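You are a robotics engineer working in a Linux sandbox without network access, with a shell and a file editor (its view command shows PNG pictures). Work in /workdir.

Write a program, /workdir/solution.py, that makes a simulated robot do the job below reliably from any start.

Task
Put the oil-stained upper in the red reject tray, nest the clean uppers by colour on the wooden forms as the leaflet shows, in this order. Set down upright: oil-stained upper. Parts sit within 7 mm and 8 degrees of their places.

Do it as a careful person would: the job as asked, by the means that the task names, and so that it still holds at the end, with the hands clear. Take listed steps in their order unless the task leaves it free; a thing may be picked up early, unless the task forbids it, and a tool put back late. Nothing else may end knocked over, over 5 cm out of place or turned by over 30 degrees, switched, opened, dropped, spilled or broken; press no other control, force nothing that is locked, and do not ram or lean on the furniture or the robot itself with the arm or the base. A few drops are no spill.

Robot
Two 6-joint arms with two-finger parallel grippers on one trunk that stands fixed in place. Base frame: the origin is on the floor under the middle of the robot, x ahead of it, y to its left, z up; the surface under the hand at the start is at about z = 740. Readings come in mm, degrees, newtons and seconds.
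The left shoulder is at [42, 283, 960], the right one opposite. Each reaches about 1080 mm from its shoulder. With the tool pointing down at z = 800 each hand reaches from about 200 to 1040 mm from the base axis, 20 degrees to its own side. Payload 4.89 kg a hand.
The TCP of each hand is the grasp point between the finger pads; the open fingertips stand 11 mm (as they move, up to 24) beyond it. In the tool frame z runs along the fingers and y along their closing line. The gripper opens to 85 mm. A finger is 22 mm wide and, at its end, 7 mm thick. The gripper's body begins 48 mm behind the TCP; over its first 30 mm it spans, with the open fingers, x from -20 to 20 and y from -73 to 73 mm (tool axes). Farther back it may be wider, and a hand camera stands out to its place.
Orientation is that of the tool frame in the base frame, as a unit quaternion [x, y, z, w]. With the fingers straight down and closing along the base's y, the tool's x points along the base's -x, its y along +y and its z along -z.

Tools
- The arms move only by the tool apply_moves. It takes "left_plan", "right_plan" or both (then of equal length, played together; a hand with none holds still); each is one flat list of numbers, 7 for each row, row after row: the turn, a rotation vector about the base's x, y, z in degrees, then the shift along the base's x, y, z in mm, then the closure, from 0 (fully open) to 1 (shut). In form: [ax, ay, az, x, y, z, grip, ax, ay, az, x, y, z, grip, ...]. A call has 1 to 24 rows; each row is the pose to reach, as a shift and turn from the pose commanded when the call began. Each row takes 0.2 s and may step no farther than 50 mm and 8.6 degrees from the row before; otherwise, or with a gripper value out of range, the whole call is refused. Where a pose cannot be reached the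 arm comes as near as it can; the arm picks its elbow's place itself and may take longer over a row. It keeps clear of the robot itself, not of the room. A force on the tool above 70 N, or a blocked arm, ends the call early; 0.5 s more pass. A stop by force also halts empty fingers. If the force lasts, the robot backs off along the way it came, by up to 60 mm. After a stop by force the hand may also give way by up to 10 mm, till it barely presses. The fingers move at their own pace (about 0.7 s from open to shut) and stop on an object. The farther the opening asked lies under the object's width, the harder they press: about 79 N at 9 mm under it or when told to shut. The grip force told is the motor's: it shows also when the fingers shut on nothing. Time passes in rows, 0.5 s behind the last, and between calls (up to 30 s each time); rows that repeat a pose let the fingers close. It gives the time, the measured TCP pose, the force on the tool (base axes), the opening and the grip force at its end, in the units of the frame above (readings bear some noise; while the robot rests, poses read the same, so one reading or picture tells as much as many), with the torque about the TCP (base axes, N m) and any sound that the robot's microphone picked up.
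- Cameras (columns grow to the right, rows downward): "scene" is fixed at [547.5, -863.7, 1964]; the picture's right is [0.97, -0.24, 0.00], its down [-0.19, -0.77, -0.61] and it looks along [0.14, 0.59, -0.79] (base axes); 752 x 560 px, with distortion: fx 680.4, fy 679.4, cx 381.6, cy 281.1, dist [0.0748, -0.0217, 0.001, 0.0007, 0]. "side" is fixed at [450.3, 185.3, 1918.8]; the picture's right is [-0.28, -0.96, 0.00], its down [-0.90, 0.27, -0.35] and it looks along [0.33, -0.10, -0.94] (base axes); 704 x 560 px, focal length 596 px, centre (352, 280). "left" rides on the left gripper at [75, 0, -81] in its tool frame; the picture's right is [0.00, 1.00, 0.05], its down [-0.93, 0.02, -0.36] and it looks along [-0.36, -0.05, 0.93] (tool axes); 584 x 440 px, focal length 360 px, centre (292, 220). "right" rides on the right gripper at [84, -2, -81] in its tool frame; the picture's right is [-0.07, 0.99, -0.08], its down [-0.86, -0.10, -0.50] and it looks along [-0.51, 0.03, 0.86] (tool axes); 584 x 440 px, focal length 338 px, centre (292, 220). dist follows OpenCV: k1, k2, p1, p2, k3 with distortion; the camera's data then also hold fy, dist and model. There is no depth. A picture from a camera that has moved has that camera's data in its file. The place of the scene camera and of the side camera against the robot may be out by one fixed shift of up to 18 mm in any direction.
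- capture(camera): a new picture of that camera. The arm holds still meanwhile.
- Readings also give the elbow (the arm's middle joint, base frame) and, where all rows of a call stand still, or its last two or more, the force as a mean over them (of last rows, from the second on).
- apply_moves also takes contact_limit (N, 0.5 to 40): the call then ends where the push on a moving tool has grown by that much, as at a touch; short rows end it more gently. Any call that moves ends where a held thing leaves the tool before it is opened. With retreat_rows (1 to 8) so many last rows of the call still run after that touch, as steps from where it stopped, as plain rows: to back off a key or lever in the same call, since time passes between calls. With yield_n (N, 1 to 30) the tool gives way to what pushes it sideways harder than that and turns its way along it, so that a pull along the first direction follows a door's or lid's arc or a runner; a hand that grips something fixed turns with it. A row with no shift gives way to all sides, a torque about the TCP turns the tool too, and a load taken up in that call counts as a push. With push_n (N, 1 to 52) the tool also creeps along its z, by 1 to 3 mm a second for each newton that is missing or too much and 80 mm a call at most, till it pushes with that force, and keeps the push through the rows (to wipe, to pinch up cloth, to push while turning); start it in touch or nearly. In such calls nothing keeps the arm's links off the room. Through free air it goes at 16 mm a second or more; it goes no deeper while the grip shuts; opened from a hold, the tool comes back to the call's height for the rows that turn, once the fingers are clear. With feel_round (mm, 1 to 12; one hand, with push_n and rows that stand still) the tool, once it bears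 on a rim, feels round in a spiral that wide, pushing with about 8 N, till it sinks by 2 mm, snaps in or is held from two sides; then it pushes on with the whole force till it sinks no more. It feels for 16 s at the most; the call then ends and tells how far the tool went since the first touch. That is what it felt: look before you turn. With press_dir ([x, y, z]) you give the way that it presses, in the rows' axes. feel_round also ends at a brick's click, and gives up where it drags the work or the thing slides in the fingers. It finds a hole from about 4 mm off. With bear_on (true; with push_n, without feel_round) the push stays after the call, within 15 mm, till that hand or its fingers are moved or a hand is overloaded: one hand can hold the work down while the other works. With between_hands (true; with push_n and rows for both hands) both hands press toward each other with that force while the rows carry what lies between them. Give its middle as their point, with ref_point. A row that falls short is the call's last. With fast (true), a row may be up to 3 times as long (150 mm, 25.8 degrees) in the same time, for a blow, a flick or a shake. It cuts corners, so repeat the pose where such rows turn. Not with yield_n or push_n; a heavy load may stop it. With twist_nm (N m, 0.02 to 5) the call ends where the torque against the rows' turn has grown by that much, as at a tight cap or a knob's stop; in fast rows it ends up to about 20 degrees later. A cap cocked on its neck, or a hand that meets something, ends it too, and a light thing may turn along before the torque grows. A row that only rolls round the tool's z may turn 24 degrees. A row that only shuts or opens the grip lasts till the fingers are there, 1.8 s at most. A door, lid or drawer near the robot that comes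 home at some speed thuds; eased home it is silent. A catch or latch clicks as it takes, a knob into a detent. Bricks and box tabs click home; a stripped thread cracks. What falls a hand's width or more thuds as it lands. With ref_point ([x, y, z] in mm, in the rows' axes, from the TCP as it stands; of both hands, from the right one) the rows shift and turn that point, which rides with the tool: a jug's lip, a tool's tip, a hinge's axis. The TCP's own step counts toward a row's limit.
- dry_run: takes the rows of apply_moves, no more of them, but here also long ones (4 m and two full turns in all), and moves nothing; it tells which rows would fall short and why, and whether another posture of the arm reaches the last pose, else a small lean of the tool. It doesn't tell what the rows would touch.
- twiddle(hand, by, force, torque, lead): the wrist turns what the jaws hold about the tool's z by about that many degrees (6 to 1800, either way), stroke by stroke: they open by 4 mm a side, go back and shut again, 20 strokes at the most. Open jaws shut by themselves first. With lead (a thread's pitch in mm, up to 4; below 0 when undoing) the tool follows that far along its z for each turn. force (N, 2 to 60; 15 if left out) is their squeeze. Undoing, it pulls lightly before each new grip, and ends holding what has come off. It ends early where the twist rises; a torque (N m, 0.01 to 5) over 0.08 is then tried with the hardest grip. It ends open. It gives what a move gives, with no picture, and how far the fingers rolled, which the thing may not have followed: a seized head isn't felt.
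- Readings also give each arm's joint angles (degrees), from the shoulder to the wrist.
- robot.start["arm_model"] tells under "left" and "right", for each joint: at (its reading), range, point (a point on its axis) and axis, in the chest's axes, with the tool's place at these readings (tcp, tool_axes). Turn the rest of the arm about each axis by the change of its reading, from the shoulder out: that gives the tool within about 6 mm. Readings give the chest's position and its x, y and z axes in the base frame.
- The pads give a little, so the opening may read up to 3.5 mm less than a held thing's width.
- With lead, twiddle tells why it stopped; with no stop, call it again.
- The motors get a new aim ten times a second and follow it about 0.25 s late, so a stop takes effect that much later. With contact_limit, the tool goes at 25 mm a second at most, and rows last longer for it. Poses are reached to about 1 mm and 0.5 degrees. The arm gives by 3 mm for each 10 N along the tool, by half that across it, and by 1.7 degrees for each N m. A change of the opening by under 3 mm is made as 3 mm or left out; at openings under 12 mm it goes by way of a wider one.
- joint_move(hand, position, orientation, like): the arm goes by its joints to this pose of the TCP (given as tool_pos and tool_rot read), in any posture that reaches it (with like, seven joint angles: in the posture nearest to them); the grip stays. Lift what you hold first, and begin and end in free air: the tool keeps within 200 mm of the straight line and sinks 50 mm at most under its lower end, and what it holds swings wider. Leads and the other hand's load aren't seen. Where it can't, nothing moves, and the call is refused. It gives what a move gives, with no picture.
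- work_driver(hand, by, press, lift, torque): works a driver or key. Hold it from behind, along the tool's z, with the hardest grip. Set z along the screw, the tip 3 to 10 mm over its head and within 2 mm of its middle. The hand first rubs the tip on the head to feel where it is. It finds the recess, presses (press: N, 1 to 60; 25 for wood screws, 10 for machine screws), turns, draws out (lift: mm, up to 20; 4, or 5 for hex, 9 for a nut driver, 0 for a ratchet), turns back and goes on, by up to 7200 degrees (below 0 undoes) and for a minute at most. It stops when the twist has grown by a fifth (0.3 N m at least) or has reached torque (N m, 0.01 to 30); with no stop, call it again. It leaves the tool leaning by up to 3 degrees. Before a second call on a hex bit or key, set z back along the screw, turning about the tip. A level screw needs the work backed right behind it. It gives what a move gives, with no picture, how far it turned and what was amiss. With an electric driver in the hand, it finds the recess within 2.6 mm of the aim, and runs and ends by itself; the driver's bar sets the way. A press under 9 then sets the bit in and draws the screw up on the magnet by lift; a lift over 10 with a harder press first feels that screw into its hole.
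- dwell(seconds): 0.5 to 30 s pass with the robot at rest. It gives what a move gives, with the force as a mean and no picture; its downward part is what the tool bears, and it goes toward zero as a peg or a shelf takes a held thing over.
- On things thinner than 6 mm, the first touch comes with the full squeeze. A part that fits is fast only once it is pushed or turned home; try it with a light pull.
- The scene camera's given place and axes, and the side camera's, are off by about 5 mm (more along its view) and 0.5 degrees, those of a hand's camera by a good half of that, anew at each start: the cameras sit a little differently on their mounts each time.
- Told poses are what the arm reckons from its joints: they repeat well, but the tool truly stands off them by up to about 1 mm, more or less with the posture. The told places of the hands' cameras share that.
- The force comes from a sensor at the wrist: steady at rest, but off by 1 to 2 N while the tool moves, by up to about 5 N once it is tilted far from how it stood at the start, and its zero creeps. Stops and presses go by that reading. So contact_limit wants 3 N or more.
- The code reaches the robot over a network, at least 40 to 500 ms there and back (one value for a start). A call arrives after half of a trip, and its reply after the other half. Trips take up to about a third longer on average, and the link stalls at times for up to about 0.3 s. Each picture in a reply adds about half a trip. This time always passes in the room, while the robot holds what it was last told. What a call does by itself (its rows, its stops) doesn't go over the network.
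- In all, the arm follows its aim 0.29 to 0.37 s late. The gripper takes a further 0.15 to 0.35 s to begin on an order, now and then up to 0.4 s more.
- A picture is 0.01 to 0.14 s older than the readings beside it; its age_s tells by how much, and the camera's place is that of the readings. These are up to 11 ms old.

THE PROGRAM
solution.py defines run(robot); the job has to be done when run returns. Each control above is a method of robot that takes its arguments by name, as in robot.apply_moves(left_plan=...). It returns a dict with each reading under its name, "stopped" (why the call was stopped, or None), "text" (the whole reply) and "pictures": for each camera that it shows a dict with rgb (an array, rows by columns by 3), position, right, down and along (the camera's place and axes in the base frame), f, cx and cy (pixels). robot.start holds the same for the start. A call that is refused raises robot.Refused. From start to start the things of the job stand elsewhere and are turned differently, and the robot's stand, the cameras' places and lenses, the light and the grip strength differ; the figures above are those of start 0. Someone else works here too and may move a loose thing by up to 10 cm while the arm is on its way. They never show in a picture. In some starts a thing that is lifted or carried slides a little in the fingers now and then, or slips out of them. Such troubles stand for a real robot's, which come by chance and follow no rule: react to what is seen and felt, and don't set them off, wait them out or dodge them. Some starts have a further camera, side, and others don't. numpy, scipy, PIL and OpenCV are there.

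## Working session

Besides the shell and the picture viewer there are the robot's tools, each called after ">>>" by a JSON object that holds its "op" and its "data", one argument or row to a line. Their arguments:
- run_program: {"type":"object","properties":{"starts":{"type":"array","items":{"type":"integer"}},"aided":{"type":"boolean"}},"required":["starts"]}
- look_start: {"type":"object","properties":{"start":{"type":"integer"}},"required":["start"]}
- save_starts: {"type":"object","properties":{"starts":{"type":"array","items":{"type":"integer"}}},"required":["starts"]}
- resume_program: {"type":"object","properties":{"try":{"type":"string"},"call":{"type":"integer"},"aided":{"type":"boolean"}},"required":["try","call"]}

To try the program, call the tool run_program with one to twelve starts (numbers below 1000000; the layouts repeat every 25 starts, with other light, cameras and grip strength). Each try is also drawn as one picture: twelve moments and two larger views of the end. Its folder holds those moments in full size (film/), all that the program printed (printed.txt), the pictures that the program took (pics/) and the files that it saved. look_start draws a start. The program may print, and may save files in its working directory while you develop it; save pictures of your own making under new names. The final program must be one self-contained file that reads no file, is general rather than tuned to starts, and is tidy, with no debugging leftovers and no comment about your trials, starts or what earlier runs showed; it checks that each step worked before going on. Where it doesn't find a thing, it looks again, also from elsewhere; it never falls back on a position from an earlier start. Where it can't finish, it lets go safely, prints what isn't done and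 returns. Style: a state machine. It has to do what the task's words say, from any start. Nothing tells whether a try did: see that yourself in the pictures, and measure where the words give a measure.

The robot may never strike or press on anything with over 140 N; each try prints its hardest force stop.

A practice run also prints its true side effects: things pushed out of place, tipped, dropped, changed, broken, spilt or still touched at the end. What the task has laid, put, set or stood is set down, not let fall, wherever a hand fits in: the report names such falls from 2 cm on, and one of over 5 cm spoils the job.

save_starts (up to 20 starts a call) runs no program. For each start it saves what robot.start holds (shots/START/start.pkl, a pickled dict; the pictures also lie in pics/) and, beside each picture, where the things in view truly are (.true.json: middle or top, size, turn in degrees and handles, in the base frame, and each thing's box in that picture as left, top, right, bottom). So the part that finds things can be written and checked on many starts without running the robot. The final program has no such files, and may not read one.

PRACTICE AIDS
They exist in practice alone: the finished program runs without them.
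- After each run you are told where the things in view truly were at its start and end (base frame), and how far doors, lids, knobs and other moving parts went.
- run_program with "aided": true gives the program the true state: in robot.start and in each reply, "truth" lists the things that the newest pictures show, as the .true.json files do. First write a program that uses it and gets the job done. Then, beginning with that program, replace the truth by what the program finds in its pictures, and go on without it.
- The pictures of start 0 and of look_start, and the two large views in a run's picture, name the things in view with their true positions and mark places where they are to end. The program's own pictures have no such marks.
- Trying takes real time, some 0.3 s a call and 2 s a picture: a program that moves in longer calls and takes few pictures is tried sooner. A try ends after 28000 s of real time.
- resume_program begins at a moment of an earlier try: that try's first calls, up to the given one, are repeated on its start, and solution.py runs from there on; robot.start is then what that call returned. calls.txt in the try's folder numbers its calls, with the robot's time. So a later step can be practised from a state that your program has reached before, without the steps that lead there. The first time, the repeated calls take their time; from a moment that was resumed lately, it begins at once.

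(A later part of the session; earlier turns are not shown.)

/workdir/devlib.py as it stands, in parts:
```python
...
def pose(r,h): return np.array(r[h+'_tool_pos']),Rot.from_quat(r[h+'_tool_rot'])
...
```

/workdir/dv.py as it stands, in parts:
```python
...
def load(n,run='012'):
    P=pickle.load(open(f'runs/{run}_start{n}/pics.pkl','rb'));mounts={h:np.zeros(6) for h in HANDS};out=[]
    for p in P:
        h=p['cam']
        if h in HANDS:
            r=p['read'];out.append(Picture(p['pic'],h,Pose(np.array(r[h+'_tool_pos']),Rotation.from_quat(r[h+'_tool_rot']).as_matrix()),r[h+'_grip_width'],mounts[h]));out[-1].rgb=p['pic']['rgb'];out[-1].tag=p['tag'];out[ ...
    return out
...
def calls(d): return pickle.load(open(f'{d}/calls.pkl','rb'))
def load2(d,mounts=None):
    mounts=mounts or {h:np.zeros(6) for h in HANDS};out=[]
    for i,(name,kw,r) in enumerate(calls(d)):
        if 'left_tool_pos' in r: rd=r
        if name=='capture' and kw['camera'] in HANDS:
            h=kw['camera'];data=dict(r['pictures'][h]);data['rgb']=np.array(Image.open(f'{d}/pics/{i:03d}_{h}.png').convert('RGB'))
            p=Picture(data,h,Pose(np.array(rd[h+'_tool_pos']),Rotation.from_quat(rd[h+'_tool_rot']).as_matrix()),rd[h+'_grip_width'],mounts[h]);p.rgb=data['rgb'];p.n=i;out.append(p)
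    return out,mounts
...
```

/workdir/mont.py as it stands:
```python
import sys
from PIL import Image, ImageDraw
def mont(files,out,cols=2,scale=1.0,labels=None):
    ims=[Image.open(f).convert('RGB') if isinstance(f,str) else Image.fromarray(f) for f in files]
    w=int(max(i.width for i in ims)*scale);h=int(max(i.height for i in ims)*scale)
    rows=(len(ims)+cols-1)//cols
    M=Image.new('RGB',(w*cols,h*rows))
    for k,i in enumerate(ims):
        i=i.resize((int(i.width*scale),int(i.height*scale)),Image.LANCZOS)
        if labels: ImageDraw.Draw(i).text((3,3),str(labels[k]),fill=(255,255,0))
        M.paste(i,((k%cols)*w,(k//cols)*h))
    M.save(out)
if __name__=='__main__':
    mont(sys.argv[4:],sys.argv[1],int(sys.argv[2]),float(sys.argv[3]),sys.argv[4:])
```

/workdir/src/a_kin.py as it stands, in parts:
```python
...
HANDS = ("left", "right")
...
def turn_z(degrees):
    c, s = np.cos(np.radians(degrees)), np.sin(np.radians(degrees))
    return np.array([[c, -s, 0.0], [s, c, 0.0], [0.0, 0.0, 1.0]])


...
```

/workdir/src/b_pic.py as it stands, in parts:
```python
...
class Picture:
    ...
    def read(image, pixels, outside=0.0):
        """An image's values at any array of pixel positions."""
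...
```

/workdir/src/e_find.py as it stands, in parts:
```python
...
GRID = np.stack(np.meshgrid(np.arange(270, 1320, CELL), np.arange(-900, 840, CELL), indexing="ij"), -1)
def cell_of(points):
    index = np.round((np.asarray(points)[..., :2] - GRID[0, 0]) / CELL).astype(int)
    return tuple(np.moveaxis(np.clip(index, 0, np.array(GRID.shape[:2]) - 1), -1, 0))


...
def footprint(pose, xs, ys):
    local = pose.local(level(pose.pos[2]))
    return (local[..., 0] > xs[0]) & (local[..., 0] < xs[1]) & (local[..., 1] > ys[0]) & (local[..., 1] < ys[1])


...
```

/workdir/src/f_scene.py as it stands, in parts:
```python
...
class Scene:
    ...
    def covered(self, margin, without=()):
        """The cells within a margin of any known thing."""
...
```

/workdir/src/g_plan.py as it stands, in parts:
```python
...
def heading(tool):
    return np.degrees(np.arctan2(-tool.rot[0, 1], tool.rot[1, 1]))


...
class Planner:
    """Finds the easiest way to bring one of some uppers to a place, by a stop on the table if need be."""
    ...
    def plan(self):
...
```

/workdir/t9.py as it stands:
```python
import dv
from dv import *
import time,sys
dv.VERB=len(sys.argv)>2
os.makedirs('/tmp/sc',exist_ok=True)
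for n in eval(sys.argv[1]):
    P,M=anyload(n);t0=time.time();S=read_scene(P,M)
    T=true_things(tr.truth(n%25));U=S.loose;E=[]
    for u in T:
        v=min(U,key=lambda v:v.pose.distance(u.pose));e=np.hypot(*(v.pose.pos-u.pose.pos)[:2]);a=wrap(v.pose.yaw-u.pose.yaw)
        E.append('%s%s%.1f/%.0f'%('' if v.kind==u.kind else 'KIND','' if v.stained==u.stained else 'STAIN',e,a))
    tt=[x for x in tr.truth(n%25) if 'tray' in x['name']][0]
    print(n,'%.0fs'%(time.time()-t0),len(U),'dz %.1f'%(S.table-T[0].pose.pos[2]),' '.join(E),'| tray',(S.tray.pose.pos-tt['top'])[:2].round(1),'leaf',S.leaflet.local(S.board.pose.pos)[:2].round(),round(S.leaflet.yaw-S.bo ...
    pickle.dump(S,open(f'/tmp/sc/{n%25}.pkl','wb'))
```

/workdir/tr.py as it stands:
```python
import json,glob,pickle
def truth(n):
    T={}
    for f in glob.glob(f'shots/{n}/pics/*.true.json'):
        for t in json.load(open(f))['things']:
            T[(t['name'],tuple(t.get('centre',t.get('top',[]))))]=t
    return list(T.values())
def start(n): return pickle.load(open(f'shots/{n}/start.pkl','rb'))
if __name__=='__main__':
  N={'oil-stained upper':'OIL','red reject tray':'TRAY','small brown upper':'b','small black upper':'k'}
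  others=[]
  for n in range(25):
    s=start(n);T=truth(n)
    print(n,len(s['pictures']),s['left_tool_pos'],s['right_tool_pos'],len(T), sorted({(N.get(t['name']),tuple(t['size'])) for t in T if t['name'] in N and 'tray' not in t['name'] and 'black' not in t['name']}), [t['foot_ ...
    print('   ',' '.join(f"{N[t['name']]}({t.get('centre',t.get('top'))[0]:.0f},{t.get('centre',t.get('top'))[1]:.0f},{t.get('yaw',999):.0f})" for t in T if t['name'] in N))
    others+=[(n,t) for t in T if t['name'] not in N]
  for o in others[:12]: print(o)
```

```bash
cd /workdir && python3 - <<'EOF'
s=open('dv.py').read()
s=s.replace("    mounts=mounts or {h:np.zeros(6) for h in HANDS};out=[]\n    for i,(name","    mounts=mounts or {h:np.zeros(6) for h in HANDS};out=[];F=pngs(d)\n    for i,(name").replace("Image.open(f'{d}/pics/{i:03d}_{h}.png')","Image.open(F[len(out)])")
s=s.replace("def load2(","def pngs(d): return sorted((f for f in glob.glob(f'{d}/pics/*.png') if int(os.path.basename(f).split('_')[0])>0),key=lambda f:int(os.path.basename(f).split('_')[0]))\ndef load2(")
open('dv.py','w').write(s)
EOF
(python3 t9.py 'NEW[:6]' > /tmp/o1 2>&1 & python3 t9.py 'NEW[6:]' > /tmp/o2 2>&1; wait; cat /tmp/o1 /tmp/o2)
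cat > t10.py <<'EOF'
import dv
from dv import *
import time,sys
dv.DEBUG=True
def topview(S):
    im=np.zeros(GRID.shape[:2]+(3,),np.uint8);im[S.edge_distance>0]=120;im[S.edge_distance>105]=160;im[S.covered(0)]=(200,100,0);im[cell_of(S.clutter)]=(255,0,0)
    im[footprint(S.leaflet,(0,142),(-195,195))]=255
    return im[::-1,::-1]
if sys.argv[1]=='map':
    mont([topview(pickle.load(open(f'/tmp/sc/{n}.pkl','rb'))) for n in range(24)],'/tmp/a.png',6,1,range(24));sys.exit()
for n in eval(sys.argv[1]):
    S=pickle.load(open(f'/tmp/sc/{n}.pkl','rb'));out=[];t0=time.time()
    for place in ['tray']+['black','brown']*4+['brown']:
        for leg in range(4):
            U=[u for u in S.loose if (u.stained if place=='tray' else u.kind==place and not u.stained)]
            p=Planner(S,U,place);t=p.plan()
            if t is None: out.append('FAIL'+place+str([u.pose.pos[:2].round() for u in U]));break
            g=t.grasp.tool;h=round(heading(g));lean=round(np.degrees(np.arcsin((turn_z(-h)@g.rot[:,2])[0])))
            out.append('%s%s%d/%d:%.0f'%('' if t.place else '*',t.hand[0],h,lean,p.cost));t.upper.pose=t.target
            if t.place:S.loose.remove(t.upper);S.placed[place].append(t.upper);break
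    print(n,'%.0fs'%(time.time()-t0),' '.join(out),flush=True)
EOF
python3 t10.py map; (python3 t10.py 'range(12)' > /tmp/o1 2>&1 & python3 t10.py 'range(12,24)' > /tmp/o2 2>&1; wait; cat /tmp/o1 /tmp/o2)
```

```text
111 13s 10 dz 1.8 0.9/-4 1.3/-0 1.3/0 1.8/-0 1.6/-0 3.4/-1 1.8/-0 2.1/0 1.9/-0 2.5/-0 | tray [ 0.  -0.9] leaf [-140.   54.] 0 1333
112 12s 10 dz 1.7 4.3/-3 1.0/-0 0.2/-0 1.5/-0 1.1/1 0.7/1 1.6/0 1.1/-1 0.6/0 1.0/-0 | tray [-2.4 -0.4] leaf [-157.    3.] 2 1468
113 12s 10 dz 3.1 4.8/-3 2.0/0 2.7/-0 2.2/1 2.6/-1 1.4/-0 1.6/1 1.6/-0 1.8/0 0.8/1 | tray [-0.4 -1.5] leaf [-156.   -2.] 2 1150
114 13s 10 dz -0.8 3.1/-3 0.4/0 0.8/-0 0.4/-1 0.4/-0 0.4/0 0.5/0 0.8/1 0.3/0 0.5/0 | tray [-1.4 -0.3] leaf [-157.    2.] 2 1148
115 12s 10 dz 1.2 3.7/-3 1.4/-0 1.3/1 1.6/0 1.2/0 0.9/1 1.2/-0 0.4/0 1.1/0 1.0/0 | tray [-0.9  0.4] leaf [-160.   -2.] 2 715
116 15s 10 dz -2.3 4.2/-4 2.1/0 3.9/-0 2.0/-0 2.6/-0 1.7/-1 2.5/0 3.0/-0 2.5/-0 2.8/-0 | tray [ 0.6 -1. ] leaf [-154.   -4.] 0 1225
117 14s 10 dz 2.1 3.0/-4 1.2/1 0.8/1 1.1/-0 0.7/1 0.9/1 1.2/-0 0.3/0 0.1/0 0.6/-0 | tray [-2.3  0.4] leaf [-151.   -1.] 2 1256
118 12s 10 dz 0.0 2.9/-3 1.0/0 0.6/0 1.7/1 0.3/-1 1.0/0 0.7/-0 1.2/-1 1.1/-1 0.2/0 | tray [0.8 1.1] leaf [-162.   41.] -2 768
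119 13s 10 dz 0.1 3.9/-2 1.3/0 1.5/-0 1.6/0 0.8/0 1.4/1 0.9/0 0.5/0 0.8/0 0.4/0 | tray [-1.7  1.7] leaf [-152.    3.] 2 911
120 13s 10 dz 1.8 5.6/-3 2.1/0 2.2/-1 1.6/1 1.5/0 1.4/0 1.2/0 3.3/0 1.8/-0 1.5/0 | tray [-1.9  0.9] leaf [-157.   12.] 4 1410
122 13s 10 dz 1.5 2.8/-3 0.9/-0 1.7/-0 1.2/1 1.3/-0 0.6/1 0.1/0 0.9/0 1.3/0 0.0/0 | tray [-0.9  0.2] leaf [-155.    2.] 2 1373
123 14s 10 dz 2.3 2.8/-4 0.1/1 0.5/0 1.3/0 0.5/0 1.5/0 0.6/-0 0.6/-0 0.9/-0 1.2/0 | tray [-1.   1.3] leaf [-154.   -2.] 2 770
0 3s r180/45:5 l180/-15:3 l180/0:2 r165/0:2 l180/0:1 l180/-15:2 l180/0:1 l165/-15:2 l180/0:1 r165/-15:2
1 3s r180/-15:1 l180/-15:3 l180/0:2 r0/0:2 l180/0:2 l165/-15:2 l0/0:1 *l180/0:8 r0/0:2 r165/-15:2 r0/15:2
2 3s r-165/0:1 r180/0:3 l180/0:3 l0/15:3 r180/0:2 r0/-30:3 r165/0:1 *l180/30:10 r165/0:1 l180/-15:2 l180/-15:1
3 2s r180/0:2 l180/0:2 l180/0:2 l180/0:2 l180/0:2 r0/0:2 r165/-15:1 r165/0:2 l0/0:2 r0/15:2
4 3s r165/0:2 l180/-15:3 l180/0:2 r165/0:2 l180/0:1 r165/0:2 l180/0:1 l-165/-15:2 l180/0:1 r165/0:1
5 4s *l180/0:9 r180/0:1 l180/0:2 l180/0:2 l180/0:2 l180/0:2 r165/0:1 l180/0:1 l0/0:2 r180/-15:1 r0/15:2
6 3s r180/0:1 r165/-15:3 l-165/-15:3 r165/-15:2 r180/-30:2 l180/-30:2 l-165/-15:2 l-165/-30:3 r180/-30:2 *l180/0:8 l-165/-15:1
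7 2s r180/0:2 r0/0:3 r180/0:2 r165/0:2 r180/-15:2 r165/0:1 r0/0:1 r165/-15:1 l-165/-30:3 l180/-45:4
8 3s r180/15:1 l180/0:2 l-165/0:3 l180/0:2 l-165/0:2 l180/0:2 l-165/0:1 *l30/-45:16 l180/0:1 l-165/0:1 r180/-30:2
9 29s r180/0:1 r180/0:2 r180/0:2 l180/0:2 r180/0:1 r180/-15:1 r165/0:2 l180/0:2 FAILbrown[array([982., 384.]), array([975., 508.])] FAILbrown[array([982., 384.]), array([975., 508.])]
10 3s r0/-45:5 l180/-15:3 l180/0:2 r165/0:2 r180/0:2 r165/0:1 r180/0:1 l-15/15:3 l180/0:1 r0/0:2
11 4s *l180/0:9 r180/0:1 l0/0:4 l180/0:3 r165/-15:2 l0/0:2 l0/0:2 l-165/0:1 r165/-30:3 l180/0:1 *r180/15:8 l180/-15:1
12 4s r180/15:3 r165/0:3 l180/0:2 l180/-15:2 l180/0:1 l180/-15:2 r165/0:1 *l150/30:14 l180/-15:1 r165/0:1 r165/-15:2
13 4s r180/15:1 l180/-15:3 r180/0:2 l180/-15:2 r180/0:2 l180/-15:1 l180/0:1 *l180/15:8 l180/-15:1 l180/0:1 r0/0:1
14 3s l165/45:7 r180/0:2 r180/0:3 r180/0:1 l0/0:2 l-165/0:1 r180/0:1 l-165/0:2 l-165/0:2 *l15/-45:11 r180/0:1
15 3s r180/0:2 r165/0:3 r180/0:2 r165/0:2 r180/0:2 l180/-30:3 r0/0:1 l-15/30:4 l180/-15:2 l-165/-30:3
16 3s l165/-45:5 r180/0:2 l0/0:3 r180/0:1 l0/0:2 l180/0:1 l0/0:1 r180/0:1 r165/-15:2 l-165/15:2
17 4s r180/30:4 r165/0:3 r180/0:3 r165/-15:2 r0/0:2 l180/-30:2 l-165/-30:2 l180/-30:2 *r180/15:8 r180/-15:1 *l180/15:8 l180/-15:1
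18 3s r0/-15:1 r165/0:3 r180/0:2 r165/0:2 r180/0:1 r0/0:1 r180/0:1 l180/-30:3 l180/-15:1 l180/-15:1
19 3s r180/15:2 r165/0:3 r180/0:2 r0/0:2 r180/0:1 r165/0:2 r180/0:1 l180/-15:2 l0/0:2 *l180/30:9 r180/0:1
20 4s *l165/0:9 r180/0:1 r165/0:3 r180/-15:3 r165/0:2 r180/-15:2 l180/-30:2 r180/-15:2 l180/-30:2 l180/-15:2 *l180/30:9 l-165/-15:1
21 3s r180/0:1 r180/0:3 l0/0:3 r180/-15:2 r165/-15:2 r165/0:1 l0/15:2 l-165/-15:2 *l180/60:23 l-165/0:1 FAILbrown[array([1094.,  439.])]
22 3s r-165/0:1 l180/0:2 l180/0:2 r165/0:2 l0/0:2 r165/0:1 l180/-15:1 l-165/-15:2 l180/-15:1 *r180/30:10 l180/0:1
23 3s r180/0:2 r0/0:3 r180/0:2 r0/0:2 r180/0:1 l180/-30:2 r180/0:1 l-165/-30:2 l180/-15:1 r0/0:2
```

View /tmp/a.png

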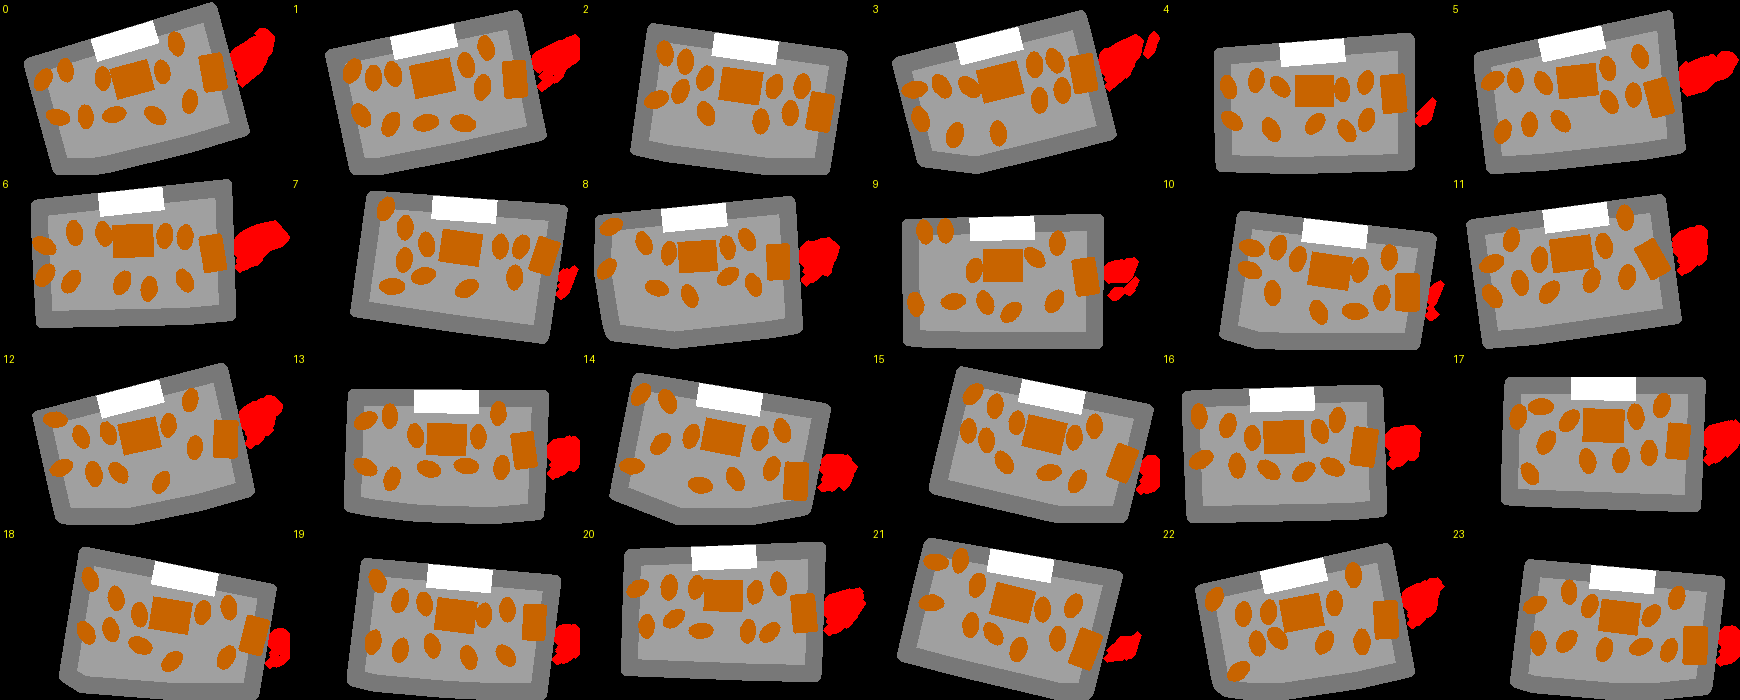

